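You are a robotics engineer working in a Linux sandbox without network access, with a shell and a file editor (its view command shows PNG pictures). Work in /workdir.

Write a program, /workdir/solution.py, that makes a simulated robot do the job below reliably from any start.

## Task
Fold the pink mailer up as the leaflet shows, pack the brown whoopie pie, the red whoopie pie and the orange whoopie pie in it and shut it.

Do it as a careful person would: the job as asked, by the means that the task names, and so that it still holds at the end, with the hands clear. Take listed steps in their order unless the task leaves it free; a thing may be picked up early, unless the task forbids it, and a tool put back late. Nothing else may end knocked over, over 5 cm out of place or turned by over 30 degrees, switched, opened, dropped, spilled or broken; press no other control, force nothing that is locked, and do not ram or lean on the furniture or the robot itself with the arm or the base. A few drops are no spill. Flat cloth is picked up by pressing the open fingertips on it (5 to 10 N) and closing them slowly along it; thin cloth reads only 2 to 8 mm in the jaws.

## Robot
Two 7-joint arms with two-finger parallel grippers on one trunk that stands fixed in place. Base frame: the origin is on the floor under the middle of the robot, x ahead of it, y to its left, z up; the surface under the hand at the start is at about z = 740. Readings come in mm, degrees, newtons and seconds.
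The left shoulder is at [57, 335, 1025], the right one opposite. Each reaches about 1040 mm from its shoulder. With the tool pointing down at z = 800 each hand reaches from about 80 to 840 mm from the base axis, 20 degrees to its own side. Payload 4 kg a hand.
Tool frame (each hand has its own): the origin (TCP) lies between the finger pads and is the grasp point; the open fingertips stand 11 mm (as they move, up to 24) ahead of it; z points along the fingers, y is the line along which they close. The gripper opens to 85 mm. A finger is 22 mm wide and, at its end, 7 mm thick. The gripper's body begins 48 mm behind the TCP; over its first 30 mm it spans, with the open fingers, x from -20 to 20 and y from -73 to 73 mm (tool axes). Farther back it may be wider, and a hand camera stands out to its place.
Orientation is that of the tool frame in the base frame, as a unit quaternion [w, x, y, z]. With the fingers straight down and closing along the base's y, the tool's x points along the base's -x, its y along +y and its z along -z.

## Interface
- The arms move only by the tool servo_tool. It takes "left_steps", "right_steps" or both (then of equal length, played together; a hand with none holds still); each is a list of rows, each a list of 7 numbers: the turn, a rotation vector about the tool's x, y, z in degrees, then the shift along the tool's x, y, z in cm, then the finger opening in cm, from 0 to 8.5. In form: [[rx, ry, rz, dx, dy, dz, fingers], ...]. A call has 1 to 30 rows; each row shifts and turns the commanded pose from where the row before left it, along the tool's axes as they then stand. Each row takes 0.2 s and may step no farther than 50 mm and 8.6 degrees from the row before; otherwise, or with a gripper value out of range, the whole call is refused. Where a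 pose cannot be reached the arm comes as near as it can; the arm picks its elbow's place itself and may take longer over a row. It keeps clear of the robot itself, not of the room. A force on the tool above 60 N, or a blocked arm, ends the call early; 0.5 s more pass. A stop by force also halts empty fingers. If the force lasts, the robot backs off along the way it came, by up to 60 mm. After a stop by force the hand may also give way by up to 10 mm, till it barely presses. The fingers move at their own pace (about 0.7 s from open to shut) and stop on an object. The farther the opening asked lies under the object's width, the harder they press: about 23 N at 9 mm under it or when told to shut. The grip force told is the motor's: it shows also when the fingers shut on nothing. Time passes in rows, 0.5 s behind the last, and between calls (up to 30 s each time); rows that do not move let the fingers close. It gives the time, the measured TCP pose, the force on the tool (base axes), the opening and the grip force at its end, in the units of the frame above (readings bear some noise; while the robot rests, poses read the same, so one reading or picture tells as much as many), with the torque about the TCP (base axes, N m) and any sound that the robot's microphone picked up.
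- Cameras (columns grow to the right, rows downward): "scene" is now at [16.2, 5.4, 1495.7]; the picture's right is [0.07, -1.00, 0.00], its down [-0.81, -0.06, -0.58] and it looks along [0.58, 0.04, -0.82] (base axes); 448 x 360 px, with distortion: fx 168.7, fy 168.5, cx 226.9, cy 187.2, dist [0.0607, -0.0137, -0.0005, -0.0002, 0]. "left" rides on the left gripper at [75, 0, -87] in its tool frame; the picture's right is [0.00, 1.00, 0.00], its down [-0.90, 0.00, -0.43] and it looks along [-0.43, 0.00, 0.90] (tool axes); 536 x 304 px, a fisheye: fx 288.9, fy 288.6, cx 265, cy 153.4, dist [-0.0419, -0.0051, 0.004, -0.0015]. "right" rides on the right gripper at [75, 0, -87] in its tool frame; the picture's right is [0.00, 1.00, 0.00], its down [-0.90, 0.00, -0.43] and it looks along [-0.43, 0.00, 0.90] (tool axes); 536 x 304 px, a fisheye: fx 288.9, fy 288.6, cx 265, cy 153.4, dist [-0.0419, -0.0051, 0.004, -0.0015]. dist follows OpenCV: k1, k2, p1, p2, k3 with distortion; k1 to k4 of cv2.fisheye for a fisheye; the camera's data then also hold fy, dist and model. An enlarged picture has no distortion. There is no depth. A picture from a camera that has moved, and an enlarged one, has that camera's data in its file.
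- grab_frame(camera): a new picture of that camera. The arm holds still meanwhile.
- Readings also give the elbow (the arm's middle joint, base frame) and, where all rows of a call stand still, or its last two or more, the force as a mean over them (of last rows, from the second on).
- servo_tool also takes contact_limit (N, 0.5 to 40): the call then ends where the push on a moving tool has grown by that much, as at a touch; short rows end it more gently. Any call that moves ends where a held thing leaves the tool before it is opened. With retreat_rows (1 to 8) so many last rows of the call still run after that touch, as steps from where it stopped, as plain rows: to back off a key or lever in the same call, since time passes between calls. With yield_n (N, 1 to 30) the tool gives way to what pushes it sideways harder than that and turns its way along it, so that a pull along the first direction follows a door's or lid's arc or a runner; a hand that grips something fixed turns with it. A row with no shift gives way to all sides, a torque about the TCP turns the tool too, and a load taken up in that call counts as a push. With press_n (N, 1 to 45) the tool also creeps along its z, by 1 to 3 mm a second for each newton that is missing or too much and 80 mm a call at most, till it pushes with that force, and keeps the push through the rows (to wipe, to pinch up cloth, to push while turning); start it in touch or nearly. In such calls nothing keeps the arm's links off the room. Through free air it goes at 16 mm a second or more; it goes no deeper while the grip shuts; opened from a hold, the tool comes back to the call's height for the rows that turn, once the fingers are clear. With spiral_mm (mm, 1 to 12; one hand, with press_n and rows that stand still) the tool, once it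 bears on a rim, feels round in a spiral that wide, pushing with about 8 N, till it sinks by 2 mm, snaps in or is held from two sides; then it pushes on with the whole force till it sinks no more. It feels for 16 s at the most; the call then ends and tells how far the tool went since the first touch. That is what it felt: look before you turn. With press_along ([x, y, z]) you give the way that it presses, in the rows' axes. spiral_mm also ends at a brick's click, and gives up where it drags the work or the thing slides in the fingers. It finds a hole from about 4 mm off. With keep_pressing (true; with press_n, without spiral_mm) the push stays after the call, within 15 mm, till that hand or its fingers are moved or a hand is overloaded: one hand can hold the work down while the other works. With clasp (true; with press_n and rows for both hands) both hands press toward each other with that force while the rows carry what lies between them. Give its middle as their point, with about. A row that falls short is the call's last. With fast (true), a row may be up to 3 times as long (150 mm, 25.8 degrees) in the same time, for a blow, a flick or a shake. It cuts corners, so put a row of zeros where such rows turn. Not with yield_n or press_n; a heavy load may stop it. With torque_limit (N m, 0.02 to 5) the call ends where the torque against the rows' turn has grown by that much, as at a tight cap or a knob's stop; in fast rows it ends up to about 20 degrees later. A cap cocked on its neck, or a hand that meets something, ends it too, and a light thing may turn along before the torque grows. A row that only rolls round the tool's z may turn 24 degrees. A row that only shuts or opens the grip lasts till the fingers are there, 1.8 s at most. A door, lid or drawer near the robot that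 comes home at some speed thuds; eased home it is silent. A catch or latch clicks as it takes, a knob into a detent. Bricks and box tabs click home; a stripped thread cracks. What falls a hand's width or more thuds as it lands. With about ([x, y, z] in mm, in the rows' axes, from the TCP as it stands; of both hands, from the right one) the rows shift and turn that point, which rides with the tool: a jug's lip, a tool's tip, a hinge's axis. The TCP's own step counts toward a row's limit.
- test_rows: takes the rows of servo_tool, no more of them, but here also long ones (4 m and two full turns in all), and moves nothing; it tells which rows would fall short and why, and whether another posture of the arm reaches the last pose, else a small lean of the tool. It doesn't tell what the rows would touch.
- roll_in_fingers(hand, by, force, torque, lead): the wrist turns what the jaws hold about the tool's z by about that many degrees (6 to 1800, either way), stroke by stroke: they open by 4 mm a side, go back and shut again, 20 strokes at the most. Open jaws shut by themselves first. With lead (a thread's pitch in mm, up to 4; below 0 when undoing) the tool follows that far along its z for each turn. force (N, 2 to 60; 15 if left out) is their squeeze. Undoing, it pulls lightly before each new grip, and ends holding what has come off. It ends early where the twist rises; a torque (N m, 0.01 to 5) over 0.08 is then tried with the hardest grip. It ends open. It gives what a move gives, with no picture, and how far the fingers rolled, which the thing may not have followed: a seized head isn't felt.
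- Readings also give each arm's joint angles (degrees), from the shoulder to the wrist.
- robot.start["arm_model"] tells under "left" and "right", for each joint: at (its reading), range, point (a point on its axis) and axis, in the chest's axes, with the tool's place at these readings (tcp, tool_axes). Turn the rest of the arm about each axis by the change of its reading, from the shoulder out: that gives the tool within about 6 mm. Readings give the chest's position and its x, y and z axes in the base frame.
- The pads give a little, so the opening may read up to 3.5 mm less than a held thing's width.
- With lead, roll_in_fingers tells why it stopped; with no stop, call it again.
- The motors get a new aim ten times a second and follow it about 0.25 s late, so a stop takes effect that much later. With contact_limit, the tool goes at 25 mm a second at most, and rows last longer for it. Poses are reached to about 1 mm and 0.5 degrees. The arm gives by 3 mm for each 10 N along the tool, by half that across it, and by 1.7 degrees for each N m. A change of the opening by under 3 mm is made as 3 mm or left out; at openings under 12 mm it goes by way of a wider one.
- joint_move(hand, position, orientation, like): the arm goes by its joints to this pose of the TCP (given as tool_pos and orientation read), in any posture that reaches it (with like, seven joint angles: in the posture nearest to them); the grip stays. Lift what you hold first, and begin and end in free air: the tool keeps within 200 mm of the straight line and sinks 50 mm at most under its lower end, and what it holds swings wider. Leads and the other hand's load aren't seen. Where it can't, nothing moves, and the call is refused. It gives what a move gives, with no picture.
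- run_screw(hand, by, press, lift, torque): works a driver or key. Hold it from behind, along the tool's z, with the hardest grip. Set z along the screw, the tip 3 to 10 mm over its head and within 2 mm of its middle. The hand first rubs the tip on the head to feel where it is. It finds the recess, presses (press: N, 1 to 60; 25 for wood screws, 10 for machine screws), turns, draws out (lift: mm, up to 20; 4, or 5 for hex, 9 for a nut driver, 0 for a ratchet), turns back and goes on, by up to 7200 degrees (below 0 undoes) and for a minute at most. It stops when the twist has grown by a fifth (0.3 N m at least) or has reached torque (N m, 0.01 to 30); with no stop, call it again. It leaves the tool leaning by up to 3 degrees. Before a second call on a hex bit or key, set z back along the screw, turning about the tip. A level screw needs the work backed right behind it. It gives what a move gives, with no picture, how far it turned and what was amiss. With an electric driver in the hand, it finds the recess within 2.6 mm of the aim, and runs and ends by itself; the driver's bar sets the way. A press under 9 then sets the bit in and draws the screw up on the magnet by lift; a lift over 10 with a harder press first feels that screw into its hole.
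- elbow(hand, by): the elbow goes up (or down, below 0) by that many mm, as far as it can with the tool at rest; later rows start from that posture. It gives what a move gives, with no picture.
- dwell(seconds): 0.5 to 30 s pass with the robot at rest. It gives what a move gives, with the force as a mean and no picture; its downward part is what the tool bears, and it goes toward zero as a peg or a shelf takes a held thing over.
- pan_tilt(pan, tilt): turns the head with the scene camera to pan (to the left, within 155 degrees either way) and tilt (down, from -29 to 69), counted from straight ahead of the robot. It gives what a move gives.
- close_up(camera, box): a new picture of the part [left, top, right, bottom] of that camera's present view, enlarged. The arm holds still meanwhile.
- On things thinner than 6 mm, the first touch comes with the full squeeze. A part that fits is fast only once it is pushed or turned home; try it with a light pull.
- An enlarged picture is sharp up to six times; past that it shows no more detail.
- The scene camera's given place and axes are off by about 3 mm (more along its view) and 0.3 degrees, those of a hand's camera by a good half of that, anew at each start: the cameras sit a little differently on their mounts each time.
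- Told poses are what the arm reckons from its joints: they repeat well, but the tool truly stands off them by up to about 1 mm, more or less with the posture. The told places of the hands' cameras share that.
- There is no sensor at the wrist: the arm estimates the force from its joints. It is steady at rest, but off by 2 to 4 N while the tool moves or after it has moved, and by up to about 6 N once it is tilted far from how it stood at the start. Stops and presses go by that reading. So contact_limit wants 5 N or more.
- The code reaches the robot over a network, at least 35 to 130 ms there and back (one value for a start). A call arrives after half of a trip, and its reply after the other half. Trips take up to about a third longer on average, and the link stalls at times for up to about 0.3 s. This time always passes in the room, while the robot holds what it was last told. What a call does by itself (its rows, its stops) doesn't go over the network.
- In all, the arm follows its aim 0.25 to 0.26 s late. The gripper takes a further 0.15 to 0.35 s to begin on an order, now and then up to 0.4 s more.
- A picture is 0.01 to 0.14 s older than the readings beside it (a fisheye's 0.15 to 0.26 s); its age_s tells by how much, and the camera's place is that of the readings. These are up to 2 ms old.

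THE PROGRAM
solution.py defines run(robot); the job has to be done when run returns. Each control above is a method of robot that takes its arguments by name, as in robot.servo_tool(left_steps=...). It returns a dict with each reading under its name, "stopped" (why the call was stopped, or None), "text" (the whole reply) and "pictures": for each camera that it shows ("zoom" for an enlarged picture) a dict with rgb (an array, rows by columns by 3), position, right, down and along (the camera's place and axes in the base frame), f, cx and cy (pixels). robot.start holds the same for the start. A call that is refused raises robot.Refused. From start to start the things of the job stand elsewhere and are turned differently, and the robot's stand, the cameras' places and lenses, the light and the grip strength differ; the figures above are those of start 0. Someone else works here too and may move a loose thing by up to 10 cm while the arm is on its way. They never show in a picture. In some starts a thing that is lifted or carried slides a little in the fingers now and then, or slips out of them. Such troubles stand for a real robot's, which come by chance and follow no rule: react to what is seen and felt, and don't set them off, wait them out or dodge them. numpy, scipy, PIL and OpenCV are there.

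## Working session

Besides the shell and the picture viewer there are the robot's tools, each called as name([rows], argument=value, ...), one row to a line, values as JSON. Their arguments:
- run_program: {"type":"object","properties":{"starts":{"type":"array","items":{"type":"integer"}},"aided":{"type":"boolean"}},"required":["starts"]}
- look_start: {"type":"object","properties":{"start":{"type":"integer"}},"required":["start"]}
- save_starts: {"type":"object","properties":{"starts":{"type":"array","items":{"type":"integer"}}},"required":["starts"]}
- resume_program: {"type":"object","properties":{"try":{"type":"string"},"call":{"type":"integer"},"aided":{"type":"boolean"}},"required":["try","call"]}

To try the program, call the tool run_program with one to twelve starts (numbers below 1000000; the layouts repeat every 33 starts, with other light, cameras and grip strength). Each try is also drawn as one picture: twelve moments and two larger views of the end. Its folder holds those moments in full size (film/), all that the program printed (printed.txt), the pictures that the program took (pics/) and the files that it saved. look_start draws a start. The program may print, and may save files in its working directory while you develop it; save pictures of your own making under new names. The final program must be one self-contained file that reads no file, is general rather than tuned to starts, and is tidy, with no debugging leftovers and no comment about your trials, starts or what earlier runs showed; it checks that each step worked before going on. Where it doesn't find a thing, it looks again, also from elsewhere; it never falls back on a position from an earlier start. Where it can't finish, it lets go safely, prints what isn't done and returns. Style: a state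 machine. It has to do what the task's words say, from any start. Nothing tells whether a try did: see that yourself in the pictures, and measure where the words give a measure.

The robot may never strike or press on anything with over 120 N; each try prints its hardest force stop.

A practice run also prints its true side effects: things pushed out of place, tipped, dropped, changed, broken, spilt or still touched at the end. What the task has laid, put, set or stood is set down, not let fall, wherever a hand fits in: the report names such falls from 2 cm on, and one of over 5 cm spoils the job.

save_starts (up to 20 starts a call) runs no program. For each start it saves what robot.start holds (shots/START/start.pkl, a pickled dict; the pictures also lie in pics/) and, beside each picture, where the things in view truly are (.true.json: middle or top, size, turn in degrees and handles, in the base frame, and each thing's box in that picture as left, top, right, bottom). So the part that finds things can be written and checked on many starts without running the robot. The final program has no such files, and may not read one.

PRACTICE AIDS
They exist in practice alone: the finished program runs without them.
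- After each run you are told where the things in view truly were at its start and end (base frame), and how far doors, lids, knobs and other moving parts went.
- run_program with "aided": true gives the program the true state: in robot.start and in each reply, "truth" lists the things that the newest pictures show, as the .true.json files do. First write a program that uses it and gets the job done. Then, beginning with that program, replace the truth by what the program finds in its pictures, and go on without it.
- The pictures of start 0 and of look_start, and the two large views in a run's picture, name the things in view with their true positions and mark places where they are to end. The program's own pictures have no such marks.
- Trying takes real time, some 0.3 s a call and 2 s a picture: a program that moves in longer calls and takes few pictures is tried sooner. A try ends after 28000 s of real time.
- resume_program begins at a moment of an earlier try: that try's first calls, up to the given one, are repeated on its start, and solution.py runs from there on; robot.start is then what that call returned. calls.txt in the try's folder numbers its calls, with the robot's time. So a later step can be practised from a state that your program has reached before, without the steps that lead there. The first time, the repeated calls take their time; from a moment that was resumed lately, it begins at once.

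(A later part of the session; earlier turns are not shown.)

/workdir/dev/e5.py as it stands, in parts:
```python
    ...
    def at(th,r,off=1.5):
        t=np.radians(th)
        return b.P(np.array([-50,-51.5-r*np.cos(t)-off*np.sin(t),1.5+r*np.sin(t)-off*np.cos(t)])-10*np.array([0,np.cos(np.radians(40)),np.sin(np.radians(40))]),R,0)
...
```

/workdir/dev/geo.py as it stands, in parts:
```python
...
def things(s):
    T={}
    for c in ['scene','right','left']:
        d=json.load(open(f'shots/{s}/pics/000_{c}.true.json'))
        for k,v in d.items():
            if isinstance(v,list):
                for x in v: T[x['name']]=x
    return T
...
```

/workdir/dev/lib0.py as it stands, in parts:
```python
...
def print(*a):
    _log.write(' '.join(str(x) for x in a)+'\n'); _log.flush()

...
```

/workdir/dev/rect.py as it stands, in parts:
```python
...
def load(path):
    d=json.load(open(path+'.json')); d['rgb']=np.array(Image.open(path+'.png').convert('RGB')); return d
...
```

View /workdir/view/a.png

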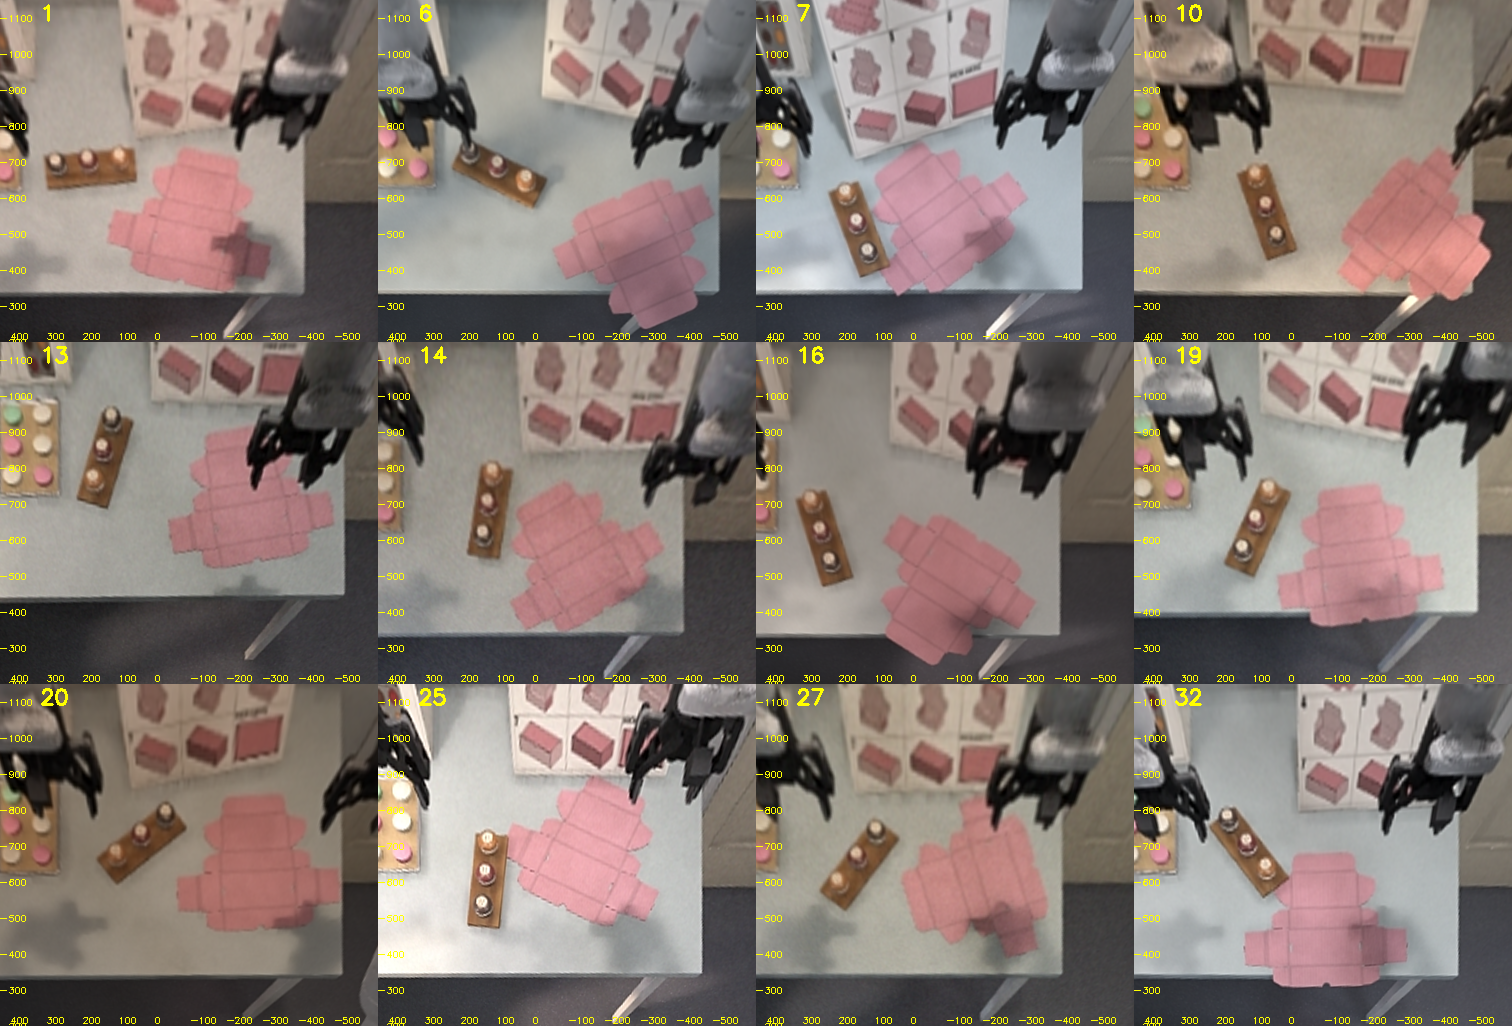

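```bash
cd /workdir
cat > dev/kin.py <<'E'
import numpy as np,pickle
from scipy.spatial.transform import Rotation as Rot
def rodr(a,t):
    K=np.array([[0,-a[2],a[1]],[a[2],0,-a[0]],[-a[1],a[0],0]]); return np.eye(3)+np.sin(t)*K+(1-np.cos(t))*K@K
class Arm:
    def __init__(s,st,h):
        m=st['arm_model'][h]; s.at=np.array(m['at']); s.lim=np.array(m['range']); c=np.array(st['chest position']); A=np.array(st['chest axes']).T
        s.pt=c+np.array(m['point'])@A.T; s.ax=np.array(m['axis'])@A.T; s.ax/=np.linalg.norm(s.ax,axis=1)[:,None]
        s.tcp=c+A@m['tcp']; s.R0=A@np.array(m['tool_axes']).T
    def fk(s,q):
        R=np.eye(3); t=np.zeros(3); P=[];X=[]
        for i in range(7):
            P.append(R@s.pt[i]+t); X.append(R@s.ax[i])
            Q=rodr(s.ax[i],np.radians(q[i]-s.at[i])); t=R@(s.pt[i]-Q@s.pt[i])+t; R=R@Q
        return R@s.tcp+t,R@s.R0,np.array(P),np.array(X)
    def jac(s,q):
        p,R,P,X=s.fk(q); return p,R,np.vstack([np.cross(X,p-P).T,X.T*300])
    def ik(s,p,R,q,it=60,mid=0.0):
        q=np.array(q,float); c=s.lim.mean(1); h=(s.lim[:,1]-s.lim[:,0])/2
        for _ in range(it):
            p0,R0,J=s.jac(q); e=np.r_[p-p0,300*Rot.from_matrix(R@R0.T).as_rotvec()]
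            Ji=J.T@np.linalg.inv(J@J.T+100*np.eye(6)); dq=np.degrees(Ji@e)
            u=(q-c)/h; dq+=(np.eye(7)-Ji@J)@(-mid*u**5)
            dq*=min(1,15/np.abs(dq).max()); q=np.clip(q+dq,s.lim[:,0]+1,s.lim[:,1]-1)
            if np.linalg.norm(e)<0.2 and np.abs(dq).max()<0.05: break
        return q,np.linalg.norm(e)
if __name__=='__main__':
    np.set_printoptions(precision=1,suppress=True,linewidth=200)
    st=pickle.load(open('shots/0/start.pkl','rb'))
    for h in ('left','right'):
        a=Arm(st,h); p,R,P,X=a.fk(np.zeros(7)); print(h,p);print(R);print(np.c_[P,X])
        s2=pickle.load(open('shots/5/start.pkl','rb')); print(a.fk(s2[h+'_joint angles'])[0],s2[h+'_tool_pos'])
    for s in range(0,33,3):
        s2=pickle.load(open(f'shots/{s}/start.pkl','rb')); print(s2['left_joint angles'],s2['right_joint angles'],s2['chest position'],s2['pictures']['scene']['position'],s2['pictures']['scene']['f'])
E
python3 dev/kin.py; for g in egl osmesa; do MUJOCO_GL=$g timeout 20 python3 -c "
import mujoco
m=mujoco.MjModel.from_xml_string('<mujoco><worldbody><geom size=\"1\"/></worldbody></mujoco>');r=mujoco.Renderer(m,64,64);d=mujoco.MjData(m);r.update_scene(d);print('$g',r.render().shape)" 2>&1 | tail -1; done
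```

```text
left [  59.9  328.6 2069.4]
[[-1.  0. -0.]
 [-0. -1. -0.]
 [-0. -0.  1.]]
[[  60.   330.   896.3    0.     0.    -1. ]
 [  60.   335.3 1024.7   -0.     1.     0. ]
 [  59.9  341.8 1235.1    0.    -0.     1. ]
 [  59.9  335.4 1445.4   -0.     1.     0. ]
 [  60.   329.1 1654.     0.    -0.     1. ]
 [  60.   328.9 1759.9   -0.     1.    -0. ]
 [  59.9  328.7 1927.3   -0.    -0.     1. ]]
[ 513.9  176.4 1018.7] [514.0, 176.5, 1018.5]
right [  60.1 -328.6 2069.2]
[[-1.  0. -0.]
 [-0. -1. -0.]
 [-0. -0.  1.]]
[[  60.2 -330.   896.3    0.     0.     1. ]
 [  60.3 -335.4 1024.7   -0.     1.     0. ]
 [  60.3 -341.7 1235.1    0.     0.    -1. ]
 [  60.2 -335.3 1445.4   -0.     1.    -0. ]
 [  60.2 -328.9 1653.8    0.    -0.    -1. ]
 [  60.2 -328.8 1759.7   -0.     1.     0. ]
 [  60.1 -328.6 1927.2    0.     0.    -1. ]]
[ 439.4 -137.1 1081.4] [438.7, -137.5, 1081.7]
[-28.0, 29.2, -59.7, 89.4, 25.7, 76.3, 145.2] [-16.4, 16.1, -49.9, 88.1, 12.4, 81.5, 145.8] [0.1, -0.0, 1024.7] [  16.2    5.4 1495.7] 168.7
[-30.0, 40.1, -68.6, 85.5, 37.5, 80.0, 139.4] [0.8, 19.6, -37.0, 83.2, 11.8, 81.1, 142.1] [-0.1, -0.2, 1024.9] [  19.6    2.  1500. ] 208.5
[-11.8, 34.6, -51.8, 82.4, 27.3, 76.2, 138.5] [-22.8, 30.8, -54.8, 90.8, 26.1, 72.2, 143.6] [0.1, 0.4, 1024.7] [  23.6   -9.4 1506.8] 230.6
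[5.9, 21.1, -33.0, 82.8, 11.5, 79.4, 140.8] [-17.8, 30.7, -55.0, 81.2, 25.0, 80.9, 142.8] [0.1, -0.0, 1024.7] [  20.8   -1.1 1501.7] 168.3
[-3.7, 16.3, -37.5, 83.7, 9.9, 83.4, 146.2] [7.4, 19.2, -29.8, 78.6, 9.5, 84.7, 143.3] [0.0, -0.0, 1024.7] [  17.1   -1.9 1496.7] 176.7
[-4.8, 19.4, -22.1, 86.9, 7.4, 75.1, 162.0] [-17.2, 15.9, -50.3, 88.4, 12.3, 81.4, 146.2] [-0.0, 0.0, 1025.0] [  22.6   10.4 1505.5] 227.1
[29.4, 30.0, 46.3, 86.0, -22.1, 73.4, -160.7] [-14.6, 32.5, -49.7, 86.9, 25.5, 72.4, 141.5] [0.1, 0.0, 1025.0] [  29.8   -8.5 1518.8] 186.4
[-12.4, 26.2, -43.9, 78.4, 18.1, 82.4, 149.1] [7.3, 20.3, -31.1, 79.6, 10.4, 82.9, 141.8] [-0.0, -0.1, 1025.0] [  23.5    0.1 1505.8] 176.1
[-29.3, 26.8, -59.3, 87.5, 23.3, 78.9, 148.3] [-12.6, 17.1, -47.3, 87.5, 12.7, 80.9, 144.5] [-0.0, -0.1, 1024.8] [  24.9    5.6 1508.4] 224.2
[-8.1, 26.4, -37.4, 81.6, 16.1, 77.4, 150.0] [-13.2, 32.9, -51.3, 82.3, 25.6, 77.1, 140.9] [0.1, 0.1, 1024.9] [  20.4   -6.2 1501.4] 182.3
[-5.4, 23.1, -29.7, 81.8, 11.4, 78.0, 155.4] [-22.8, 32.1, -63.1, 80.5, 28.5, 84.3, 140.7] [0.1, 0.1, 1024.7] [  12.    -3.4 1490.8] 193.7
AttributeError: 'NoneType' object has no attribute 'eglQueryString'
AttributeError: 'NoneType' object has no attribute 'glGetError'
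```

```bash
cd /workdir && cat dev/lib0.py && ls dev && ls
```

```text
import numpy as np, json, time
from scipy.spatial.transform import Rotation as Rot
np.set_printoptions(precision=1,suppress=True,linewidth=200)
def quat(R):
    x,y,z,w=Rot.from_matrix(R).as_quat(); return [w,x,y,z]
def mat(q): return Rot.from_quat([q[1],q[2],q[3],q[0]]).as_matrix()
def rx(a): return Rot.from_euler('x',a,degrees=True).as_matrix()
def ry(a): return Rot.from_euler('y',a,degrees=True).as_matrix()
def rz(a): return Rot.from_euler('z',a,degrees=True).as_matrix()
DOWN=np.array([[-1.,0,0],[0,1,0],[0,0,-1]])
def tip(w): return np.sqrt(57.5**2-(w/2-5.7)**2)-33.2
H=('left','right')
_log=open('log.txt','w')
def print(*a):
    _log.write(' '.join(str(x) for x in a)+'\n'); _log.flush()

class Short(Exception): pass
def run(robot):
    try: main(robot)
    except Short: print('ABORT')
class B:
    def __init__(s,robot):
        s.r=robot; s.cmd={}; s.T={}; s.n=0; s.take(robot.start)
        for h in H: s.sync(h); s.cmd[h][2]=s.last[h+'_width'] if s.last[h+'_width']>3 else 0
        for h in H: s.cmd[h][2]=min(85,s.cmd[h][2])
    def take(s,r):
        if 'left_tool_pos' in r: s.last=r
        for t in r.get('truth') or []: s.T[t['name'].replace('pink mailer','').strip() or 'box']=t
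        s.seen=[t['name'].replace('pink mailer','').strip() for t in r.get('truth') or []]
        return r
    def pos(s,h): return np.array(s.last[h+'_tool_pos'],float)
    def rot(s,h): return mat(s.last[h+'_orientation'])
    def sync(s,h): s.cmd[h]=[s.pos(h),s.rot(h),s.cmd[h][2] if h in s.cmd else 85]
    def box(s):
        t=s.T['box']; s.c=np.array([t['centre'][0],t['centre'][1],740.]); s.Rb=rz(t['yaw'])
    def W(s,p): return s.c+s.Rb@np.array(p,float)
    def L(s,p): return s.Rb.T@(np.array(p,float)-s.c)
    def rows(s,h,way,step,turn):
        p,R,w=s.cmd[h]; out=[]
        for q,Q,w2 in way:
            rv=Rot.from_matrix(R.T@Q).as_rotvec(degrees=True)
            n=int(max(1,np.ceil(np.linalg.norm(q-p)/step-1e-6),np.ceil(np.linalg.norm(rv)/turn-1e-6)))
            d=(q-p)/n
            for i in range(n):
                out.append([*(rv/n),*(R.T@d/10),(w+(w2-w)*(i+1)/n)/10])
                R=R@Rot.from_rotvec(rv/n,degrees=True).as_matrix()
            p,R,w=q,Q,w2
        return [[float(x) for x in r] for r in out],[p,R,w]
    def go(s,step=45,turn=8,tag='',**kw):
        ways={h:kw.pop(h) for h in H if h in kw}
        rr={h:s.rows(h,ways[h],step,turn) for h in ways}
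        n=max(len(v[0]) for v in rr.values())
        for h in rr:
            rr[h][0].extend([[0,0,0,0,0,0,rr[h][1][2]/10]]*(n-len(rr[h][0])))
        for i in range(0,n,30):
            r=s.take(s.r.servo_tool(**{h+'_steps':rr[h][0][i:i+30] for h in rr},**kw)); s.n+=1
            if r['stopped']: break
        for h in rr:
            s.cmd[h]=rr[h][1]
            err=s.Rb.T@(s.pos(h)-s.cmd[h][0])
            extra=[l for l in r['text'].split('\n') if not l.startswith(('left_','right_','t:','chest','head pan','left joints allow','right joints allow'))]
            if extra and not r['stopped']: print('   TEXT',extra)
            if any('reach' in l for l in extra): raise Short()
            if r['stopped'] or 'press_n' in kw or np.linalg.norm(err)>8: s.sync(h)
            if tag is not None: print(s.n,tag,h[0],'t%.1f'%r['t'],'tip',s.L(s.pos(h)+s.rot(h)[:,2]*tip(r[h+'_width'])),'err',err,'F',s.Rb.T@r[h+'_contact_force'],'w',r[h+'_width'],r[h+'_grip_force'],(r['stopped'] or '')[:50],*[f'{k}={r[k]}' for k in r if 'sound' in k or 'heard' in k])
        return r
    def P(s,p,R,w):
        Q=s.Rb@R
        return (s.W(p)-Q[:,2]*tip(w),Q,w)
    def jm(s,h,pose,**kw):
        r=s.take(s.r.joint_move(hand=h,position=list(map(float,pose[0])),orientation=quat(pose[1]),**kw)); s.n+=1; s.sync(h)
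        print(s.n,'jm',h,r[h+'_joint angles'])
    def look(s,cam='scene',box=None):
        r=s.r.grab_frame(camera=cam) if box is None else s.r.close_up(camera=cam,box=box)
        s.take(r); s.n+=1
        return r
    def angles(s,tag=''):
        t=s.T['box']
        print('   ',tag,'box',t['centre'],t['yaw'],t['tilt'],{k.replace('right ','R').replace('left ','L').replace(' wall',''):v['now'] for k,v in s.T.items() if 'now' in v and abs(v['now'])>0.5 and k in s.seen})
e1.py
e2.py
e3.py
e4.py
e5.py
e6.py
geo.py
kin.py
lib0.py
log.sh
mont.py
rect.py
tables.py
dev
pics
runs
shots
solution.py
start0
view
```

```bash
cd /workdir && cat dev/e5.py && echo ------- && cat dev/e2.py && echo ----- && cat dev/kin.py && cat dev/log.sh dev/mont.py
```

```text
def main(robot):
    b=B(robot); b.box(); t0=time.time()
    D0=rz(90)@DOWN
    Hh=ry(25)@D0
    def see(tag):
        b.look(box=[195,160,315,255]); b.angles(tag)
        return b.T['front wall']['now']
    R=rx(40)@D0
    b.go(right=[b.P([60,25,100],Hh,0)],left=[b.P([-50,-140,100],R,0)],tag=None)
    b.go(right=[b.P([60,25,15],Hh,0)],left=[b.P([-50,-135,-15],R,0)],tag=None)
    b.go(right=[b.P([60,25,-5],Hh,0)],contact_limit=6,step=4,tag=None)
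    b.go(right=[b.cmd['right']]*8,press_n=25,keep_pressing=True,press_along=list(b.rot('right').T@[0,0,-1.]),tag='press')
    def at(th,r,off=1.5):
        t=np.radians(th)
        return b.P(np.array([-50,-51.5-r*np.cos(t)-off*np.sin(t),1.5+r*np.sin(t)-off*np.cos(t)])-10*np.array([0,np.cos(np.radians(40)),np.sin(np.radians(40))]),R,0)
    b.go(left=[at(-10,51)],step=5,tag=None)
    b.go(left=[at(a,50) for a in range(-5,60,5)],step=20,tag=None)
    for hold in (0,0,0,3,10,30,60):
        b.go(left=[at(a,50) for a in range(60,141,10)],step=20,tag='up'); see('held')
        while hold>0: b.take(robot.dwell(seconds=min(30,hold))); hold-=30; print('dwell',b.Rb.T@b.last['left_contact_force']); see('held')
        b.go(left=[at(a,50) for a in range(130,49,-10)],step=20,tag=None); see('free')
    b.take(robot.dwell(seconds=30)); see('30s')
    for th in (80,85,90,95,100,105,110):
        b.go(left=[at(a,50) for a in (th-5,th,th,th,th)],step=20,tag=str(th)); see('')
    print('real',time.time()-t0)
-------
def run(robot):
    b=B(robot); b.box(); t0=time.time()
    D0=rz(90)@DOWN
    # photograph the right fingers with the left camera
    b.go(right=[b.P([150,0,250],D0,30)],left=[b.P([-10,0,230],ry(-65)@DOWN,85)],tag='pose')
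    r=b.look('left'); 
    r=b.look('left',[170,40,370,240]); 
    b.go(right=[b.P([150,0,250],rz(-70)@D0,30)],tag='pose')
    r=b.look('left',[170,40,370,240]); 
    r=b.look('right',[200,130,330,260]); 
    b.go(left=[b.P([-100,0,200],ry(-25)@D0,0)],right=[b.P([240,0,200],D0,0)],tag=None)
    Lh=ry(-25)@D0
    b.go(left=[b.P([-30,0,15],Lh,0)],right=[b.P([232+7,30,15],D0,0)],tag='low')
    b.go(left=[b.P([-30,0,-5],Lh,0)],contact_limit=6,step=4,tag='touch')
    b.go(left=[b.cmd['left']]*8,press_n=25,keep_pressing=True,press_along=list(b.rot('left').T@[0,0,-1.]),tag='press')
    for z in (3,1,0,-1): b.go(right=[b.P([237,30,z],D0,0)]*2,tag='z%d'%z)
    for x in (235,233,232,231,230,229,228): b.go(right=[b.P([x,30,-0.5],D0,0)]*2,tag='x%d'%x)
    for z in (2,5,10,20,30):
        x=103.3+np.sqrt((228-7-103.3)**2-z*z)+7
        b.go(right=[b.P([x,30,z],D0,0)],step=3,tag='lift')
        b.look(box=[220,170,320,250]); b.angles()
    print('real',time.time()-t0)
-----
import numpy as np,pickle
from scipy.spatial.transform import Rotation as Rot
def rodr(a,t):
    K=np.array([[0,-a[2],a[1]],[a[2],0,-a[0]],[-a[1],a[0],0]]); return np.eye(3)+np.sin(t)*K+(1-np.cos(t))*K@K
class Arm:
    def __init__(s,st,h):
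        m=st['arm_model'][h]; s.at=np.array(m['at']); s.lim=np.array(m['range']); c=np.array(st['chest position']); A=np.array(st['chest axes']).T
        s.pt=c+np.array(m['point'])@A.T; s.ax=np.array(m['axis'])@A.T; s.ax/=np.linalg.norm(s.ax,axis=1)[:,None]
        s.tcp=c+A@m['tcp']; s.R0=A@np.array(m['tool_axes']).T
    def fk(s,q):
        R=np.eye(3); t=np.zeros(3); P=[];X=[]
        for i in range(7):
            P.append(R@s.pt[i]+t); X.append(R@s.ax[i])
            Q=rodr(s.ax[i],np.radians(q[i]-s.at[i])); t=R@(s.pt[i]-Q@s.pt[i])+t; R=R@Q
        return R@s.tcp+t,R@s.R0,np.array(P),np.array(X)
    def jac(s,q):
        p,R,P,X=s.fk(q); return p,R,np.vstack([np.cross(X,p-P).T,X.T*300])
    def ik(s,p,R,q,it=60,mid=0.0):
        q=np.array(q,float); c=s.lim.mean(1); h=(s.lim[:,1]-s.lim[:,0])/2
        for _ in range(it):
            p0,R0,J=s.jac(q); e=np.r_[p-p0,300*Rot.from_matrix(R@R0.T).as_rotvec()]
            Ji=J.T@np.linalg.inv(J@J.T+100*np.eye(6)); dq=np.degrees(Ji@e)
            u=(q-c)/h; dq+=(np.eye(7)-Ji@J)@(-mid*u**5)
            dq*=min(1,15/np.abs(dq).max()); q=np.clip(q+dq,s.lim[:,0]+1,s.lim[:,1]-1)
            if np.linalg.norm(e)<0.2 and np.abs(dq).max()<0.05: break
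        return q,np.linalg.norm(e)
if __name__=='__main__':
    np.set_printoptions(precision=1,suppress=True,linewidth=200)
    st=pickle.load(open('shots/0/start.pkl','rb'))
    for h in ('left','right'):
        a=Arm(st,h); p,R,P,X=a.fk(np.zeros(7)); print(h,p);print(R);print(np.c_[P,X])
        s2=pickle.load(open('shots/5/start.pkl','rb')); print(a.fk(s2[h+'_joint angles'])[0],s2[h+'_tool_pos'])
    for s in range(0,33,3):
        s2=pickle.load(open(f'shots/{s}/start.pkl','rb')); print(s2['left_joint angles'],s2['right_joint angles'],s2['chest position'],s2['pictures']['scene']['position'],s2['pictures']['scene']['f'])
#!/bin/bash
cd /workdir; d=$(ls -d runs/*/ | sort -V | tail -${1:-1} | head -1); echo $d; cut -c1-${2:-220} $d/log.txt; tail -5 $d/printed.txt
import sys,glob,numpy as np,cv2
from PIL import Image
# mont.py run cols pattern... -> view/a.png
def last(): return sorted(glob.glob('runs/*/'),key=lambda s:int(s.split('/')[1].split('_')[0]))[-1]
if __name__=='__main__':
    d=last() if sys.argv[1]=='-' else glob.glob(f'runs/{int(sys.argv[1]):03d}_*/')[0]
    cols=int(sys.argv[2]); fs=[]
    for p in sys.argv[3:]: fs+=sorted(glob.glob(d+'pics/'+p+'.png')) or sorted(glob.glob(d+p+'.png'))
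    ims=[np.array(Image.open(f).convert('RGB')) for f in fs]
    h=max(i.shape[0] for i in ims); w=max(i.shape[1] for i in ims)
    rows=(len(ims)+cols-1)//cols
    M=np.zeros((rows*h,cols*w,3),np.uint8)
    for k,(i,f) in enumerate(zip(ims,fs)):
        i=i.copy(); cv2.putText(i,f.split('/')[-1][:-4],(3,14),0,0.5,(255,255,0),1)
        M[k//cols*h:k//cols*h+i.shape[0],k%cols*w:k%cols*w+i.shape[1]]=i
    if M.shape[1]>1500: M=cv2.resize(M,None,fx=1500/M.shape[1],fy=1500/M.shape[1],interpolation=cv2.INTER_AREA)
    Image.fromarray(M).save('view/a.png'); print(d,len(fs),M.shape)
```

View /workdir/start0/pics/000_scene.png

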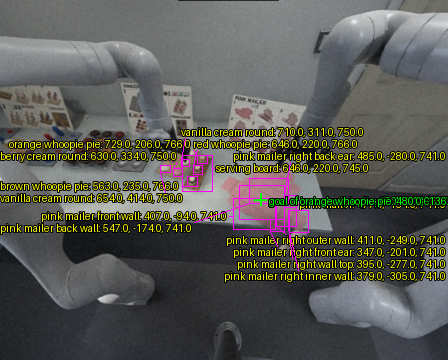

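```bash
cd /workdir && ls runs runs/014* view pics | head -100; cat dev/tables.py dev/geo.py dev/rect.py; python3 -c "
import json
d=json.load(open('shots/32/pics/000_scene.true.json'))
print(json.dumps(d)[:3500])"
```

```text
pics:

runs:
002_start1
004_start3
005_start3
006_start3
007_start3
008_start3
009_start4
010_start4
011_start32
012_start32
013_start32
014_start65

runs/014_start65:
calls.txt
film
film.png
log.txt
pics
printed.txt
solution.py

view:
a.png
b.png
scenes0.png
scenes1.png
scenes2.png
import sys; sys.path.insert(0,'dev')
import pickle,numpy as np,cv2
from rect import *
from PIL import Image
ims=[]
sel=[int(a) for a in sys.argv[1:]]
for s in sel:
    p=pickle.load(open(f'shots/{s}/start.pkl','rb'))['pictures']['scene']
    sc=0.36
    im=rect(p,[0,0],-90,740,(-450,600),(200,1150),sc).copy()
    for x in range(200,1150,100): cv2.line(im,(0,int((1150-x)*sc)),(6,int((1150-x)*sc)),(255,255,0)); cv2.putText(im,str(x),(8,int((1150-x)*sc)+3),0,0.3,(255,255,0))
    for y in range(-500,450,100): cv2.putText(im,str(y),(int((450-y)*sc)-8,im.shape[0]-3),0,0.3,(255,255,0))
    cv2.putText(im,str(s),(40,20),0,0.7,(255,255,0),2)
    ims.append(im)
Image.fromarray(np.vstack([np.hstack(ims[i:i+4]) for i in range(0,len(ims),4)])).save('view/a.png')
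import json,pickle,numpy as np,cv2,collections,ast,glob
def things(s):
    T={}
    for c in ['scene','right','left']:
        d=json.load(open(f'shots/{s}/pics/000_{c}.true.json'))
        for k,v in d.items():
            if isinstance(v,list):
                for x in v: T[x['name']]=x
    return T
def pose(T):
    m=T['pink mailer']; c=np.array(m['centre'][:2]); y=np.radians(m['yaw'])
    return c,y
if __name__=='__main__':
  acc=collections.defaultdict(list)
  for s in range(33):
    T=things(s); c,y=pose(T)
    R=np.array([[np.cos(y),-np.sin(y)],[np.sin(y),np.cos(y)]])
    for n,t in T.items():
        if 'mailer' not in n: continue
        for k in ['centre','pivot','top']:
            if k in t: acc[n,k].append(list(R.T@(np.array(t[k][:2])-c))+[t[k][2]])
        if 'handles' in t: acc[n,'handle'].append(list(R.T@(np.array(t['handles'][0][:2])-c))+[t['handles'][0][2]])
        if 'now' in t: acc[n,'now'].append([t['now'],*t['shut_open']])
  for k in sorted(acc): print(k,len(acc[k]),np.round(np.mean(acc[k],0),1),np.round(np.std(acc[k],0),1))
import json,numpy as np,cv2
from PIL import Image
def load(path):
    d=json.load(open(path+'.json')); d['rgb']=np.array(Image.open(path+'.png').convert('RGB')); return d
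def project(p,P):
    P=np.asarray(P,float)-np.asarray(p['position'])
    x=P@np.asarray(p['right']);y=P@np.asarray(p['down']);z=P@np.asarray(p['along'])
    m=p.get('model'); fy=p.get('fy',p['f'])
    if m=='fisheye':
        r=np.hypot(x,y)+1e-9; th=np.arctan2(r,z); k=p['dist']
        s=th*(1+k[0]*th**2+k[1]*th**4+k[2]*th**6+k[3]*th**8)/r; a,b=x*s,y*s
    else:
        a,b=x/z,y/z
        if m=='radial':
            k1,k2,p1,p2,k3=p['dist']; r2=a*a+b*b; s=1+k1*r2+k2*r2**2+k3*r2**3
            a,b=a*s+2*p1*a*b+p2*(r2+2*a*a),b*s+p1*(r2+2*b*b)+2*p2*a*b
    return np.stack([p['f']*a+p['cx'],fy*b+p['cy']],-1)
def rect(p,c,yaw,z,xr,yr,s):
    X,Y=np.meshgrid(np.arange(xr[0],xr[1],1/s),np.arange(yr[1],yr[0],-1/s))
    y=np.radians(yaw)
    P=np.stack([c[0]+X*np.cos(y)-Y*np.sin(y),c[1]+X*np.sin(y)+Y*np.cos(y),np.full_like(X,z)],-1)
    uv=project(p,P).astype(np.float32)
    return cv2.remap(p['rgb'],uv[...,0],uv[...,1],cv2.INTER_CUBIC)
if __name__=='__main__':
    p=load('runs/004_start3/pics/006_zoom')
    im=rect(p,[462,-62],-93.3,743,(-240,240),(-130,280),3)
    for x in range(-240,241,20):
        cv2.line(im,((x+240)*3,0),((x+240)*3,8),(0,0,255),1); cv2.putText(im,str(x),((x+240)*3-12,20),0,0.35,(0,0,255))
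    for y in range(-120,281,20):
        cv2.line(im,(0,(280-y)*3),(8,(280-y)*3),(0,0,255),1); cv2.putText(im,str(y),(10,(280-y)*3+4),0,0.35,(0,0,255))
    Image.fromarray(im).save('view/a.png')
{"time_s": 0.0, "things": [{"name": "pink mailer", "centre": [422.0, -79.0, 742.0], "size": [206.0, 103.0, 3.0], "yaw": -88.0, "tilt": 0, "foot_top_z": [740.0, 743.0], "box": [229, 198, 281, 223]}, {"name": "brown whoopie pie", "centre": [748.0, 186.0, 767.0], "size": [53.0, 53.0, 33.0], "yaw": -156.0, "tilt": 1, "foot_top_z": [750.0, 784.0], "box": [196, 140, 207, 151]}, {"name": "pink mailer inside", "top": [426.0, -79.0, 743.0], "size": [162.0, 76.0], "yaw": -88.0}, {"name": "red whoopie pie", "centre": [682.0, 135.0, 768.0], "size": [53.0, 53.0, 33.0], "yaw": -142.0, "tilt": 1, "foot_top_z": [751.0, 785.0], "box": [205, 151, 216, 161]}, {"name": "orange whoopie pie", "centre": [615.0, 84.0, 769.0], "size": [53.0, 53.0, 33.0], "yaw": -128.0, "tilt": 1, "foot_top_z": [752.0, 786.0], "box": [214, 161, 225, 173]}, {"name": "pink mailer right back ear", "centre": [505.0, -199.0, 742.0], "handles": [[501.0, -217.0, 742.0]], "moves": "turns", "axis": [-1.0, -0.03, 0.0], "pivot": [506.0, -177.0, 742.0], "now": -0.0, "shut_open": [90.0, 0.0], "box": [277, 189, 290, 200]}, {"name": "pink mailer right outer wall", "centre": [426.0, -212.0, 742.0], "moves": "turns", "axis": [-1.0, -0.03, 0.0], "pivot": [425.0, -182.0, 742.0], "now": 0.0, "shut_open": [90.0, 0.0], "box": [280, 200, 297, 224]}, {"name": "pink mailer right wall top", "centre": [427.0, -244.0, 742.0], "moves": "turns", "axis": [-1.0, -0.03, 0.0], "pivot": [427.0, -240.0, 742.0], "now": 0.0, "shut_open": [90.0, 0.0], "box": [294, 201, 299, 223]}, {"name": "pink mailer right lid wing", "centre": [585.0, -188.0, 742.0], "handles":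 [[596.0, -208.0, 742.0]], "moves": "turns", "axis": [-1.0, -0.03, 0.0], "pivot": [582.0, -167.0, 742.0], "now": 0.0, "shut_open": [90.0, 0.0], "box": [274, 172, 285, 188]}, {"name": "pink mailer right inner wall", "centre": [427.0, -275.0, 742.0], "handles": [[428.0, -296.0, 742.0]], "moves": "turns", "axis": [-1.0, -0.03, 0.0], "pivot": [427.0, -247.0, 742.0], "now": 0.0, "shut_open": [90.0, 0.0], "box": [295, 202, 313, 223]}, {"name": "pink mailer left inner wall", "centre": [417.0, 117.0, 742.0], "handles": [[417.0, 138.0, 742.0]], "moves": "turns", "axis": [1.0, 0.03, 0.0], "pivot": [418.0, 89.0, 742.0], "now": -0.0, "shut_open": [90.0, 0.0], "box": [199, 198, 216, 219]}, {"name": "pink mailer back wall", "centre": [503.0, -77.0, 742.0], "moves": "turns", "axis": [0.03, -1.0, 0.0], "pivot": [474.0, -78.0, 742.0], "now": -0.0, "shut_open": [90.0, 0.0], "box": [231, 187, 279, 200]}, {"name": "pink mailer left wall top", "centre": [418.0, 86.0, 742.0], "moves": "turns", "axis": [1.0, 0.03, 0.0], "pivot": [418.0, 82.0, 742.0], "now": -0.0, "shut_open": [90.0, 0.0], "box": [213, 199, 216, 220]}, {"name": "pink mailer lid", "centre": [582.0, -75.0, 742.0], "moves": "turns", "axis": [0.03, -1.0, 0.0], "pivot": [532.0, -76.0, 742.0], "now": -0.0, "shut_open": [90.0, 0.0], "box": [233, 169, 276, 189]}, {"name": "pink mailer right front ear", "centre": [346.0, -204.0, 741.0], "handles": [[351.0, -221.0, 741.0]], "moves": "turns", "axis": [-1.0, -0.03, 0.0], "pivot": [344.0, -181.0, 741.0], "now": 0.0, "shut_open": [90.0, 0.0], "box": [281, 224, 295, 237]}, {"name": "pink mailer left back ear", "centre": [498.0, 45.0, 742.0], "handles": [[494.0, 62.0, 742.0]], "moves": "turns", "axis": [1.0, 0.03, 0.0], "pivot": [501.0, 23.0, 742.0], "now": 0.0, "shut_open": [90.0, 0.0], "box":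 [220, 187, 232, 198]}]}
```

```bash
cd /workdir && python3 - <<'E'
import sys; sys.path.insert(0,'dev')
from geo import things
for s in range(33):
    T=things(s)
    b=T.get('pink mailer')
    bd=T.get('serving board')
    print(s, b and (b['centre'][:2],b['yaw']), bd and (bd['centre'][:2],bd['yaw']), [T[k]['centre'][:2] for k in T if 'whoopie pie' in k and 'goal' not in k])
E
```

```text
0 ([477.0, -134.0], -120.0) ([646.0, 220.0], -10.0) [[563.0, 235.0], [646.0, 220.0], [729.0, 206.0]]
1 ([478.0, -78.0], -103.0) None [[677.0, 277.0], [685.0, 194.0], [693.0, 110.0]]
2 ([618.0, -220.0], -162.0) ([534.0, 85.0], -110.0) [[562.0, 164.0], [534.0, 85.0], [505.0, 6.0]]
3 ([462.0, -62.0], -93.0) ([704.0, 221.0], 95.0) [[711.0, 137.0], [704.0, 221.0], [698.0, 305.0]]
4 ([575.0, -121.0], -96.0) ([572.0, 188.0], -26.0) [[496.0, 225.0], [572.0, 188.0], [647.0, 151.0]]
5 ([632.0, -125.0], 175.0) ([622.0, 145.0], -118.0) [[662.0, 218.0], [622.0, 145.0], [581.0, 71.0]]
6 ([507.0, -260.0], 113.0) ([663.0, 111.0], -116.0) [[700.0, 186.0], [663.0, 111.0], [626.0, 35.0]]
7 ([498.0, -91.0], -53.0) ([509.0, 168.0], 21.0) [[430.0, 139.0], [509.0, 168.0], [587.0, 198.0]]
8 ([595.0, -217.0], -58.0) ([626.0, 165.0], 3.0) [[543.0, 159.0], [626.0, 165.0], [710.0, 170.0]]
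9 ([566.0, -262.0], -91.0) ([634.0, 192.0], 148.0) [[705.0, 147.0], [634.0, 192.0], [563.0, 237.0]]
10 ([545.0, -296.0], 141.0) ([561.0, 73.0], 19.0) [[482.0, 45.0], [561.0, 73.0], [641.0, 100.0]]
11 ([519.0, -106.0], -113.0) None [[571.0, 154.0], [642.0, 198.0], [713.0, 243.0]]
12 ([478.0, -151.0], -124.0) ([628.0, 178.0], 26.0) [[553.0, 142.0], [628.0, 178.0], [704.0, 214.0]]
13 ([645.0, -242.0], -81.0) None [[899.0, 136.0], [819.0, 160.0], [739.0, 185.0]]
14 ([502.0, -130.0], -60.0) None [[595.0, 153.0], [678.0, 140.0], [761.0, 127.0]]
15 ([647.0, -191.0], 163.0) ([651.0, 181.0], 137.0) [[713.0, 123.0], [651.0, 181.0], [590.0, 238.0]]
16 ([519.0, -119.0], 57.0) ([605.0, 255.0], 17.0) [[525.0, 230.0], [605.0, 255.0], [686.0, 280.0]]
17 ([457.0, -144.0], -88.0) ([599.0, 150.0], 135.0) [[658.0, 90.0], [599.0, 150.0], [540.0, 209.0]]
18 ([574.0, -105.0], -84.0) None [[844.0, 196.0], [760.0, 190.0], [677.0, 184.0]]
19 ([475.0, -177.0], -83.0) ([620.0, 104.0], -24.0) [[543.0, 138.0], [620.0, 104.0], [696.0, 70.0]]
20 ([580.0, -266.0], -87.0) None [[760.0, -9.0], [707.0, 57.0], [655.0, 123.0]]
21 ([610.0, -155.0], -87.0) ([777.0, 224.0], -12.0) [[695.0, 242.0], [777.0, 224.0], [859.0, 206.0]]
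22 ([565.0, -207.0], -125.0) ([645.0, 213.0], -160.0) [[724.0, 241.0], [645.0, 213.0], [566.0, 185.0]]
23 ([491.0, -157.0], -114.0) None [[683.0, 269.0], [670.0, 186.0], [658.0, 103.0]]
24 ([544.0, -195.0], -117.0) ([581.0, 203.0], -156.0) [[658.0, 238.0], [581.0, 203.0], [504.0, 169.0]]
25 ([624.0, -106.0], -115.0) ([596.0, 146.0], -6.0) [[512.0, 154.0], [595.0, 146.0], [679.0, 139.0]]
26 ([581.0, -233.0], -58.0) ([652.0, 180.0], 61.0) [[611.0, 106.0], [652.0, 180.0], [693.0, 253.0]]
27 ([616.0, -223.0], 17.0) ([644.0, 162.0], 143.0) [[711.0, 111.0], [644.0, 162.0], [577.0, 213.0]]
28 ([617.0, -139.0], -121.0) ([728.0, 219.0], 107.0) [[752.0, 138.0], [728.0, 219.0], [704.0, 299.0]]
29 ([541.0, -234.0], -107.0) ([671.0, 96.0], 172.0) [[755.0, 84.0], [671.0, 96.0], [588.0, 108.0]]
30 ([625.0, -188.0], 142.0) ([657.0, 121.0], -25.0) [[581.0, 157.0], [657.0, 121.0], [733.0, 85.0]]
31 ([577.0, -107.0], 109.0) ([556.0, 225.0], -168.0) [[638.0, 242.0], [556.0, 225.0], [473.0, 208.0]]
32 ([422.0, -79.0], -88.0) None [[748.0, 186.0], [682.0, 135.0], [615.0, 84.0]]
```

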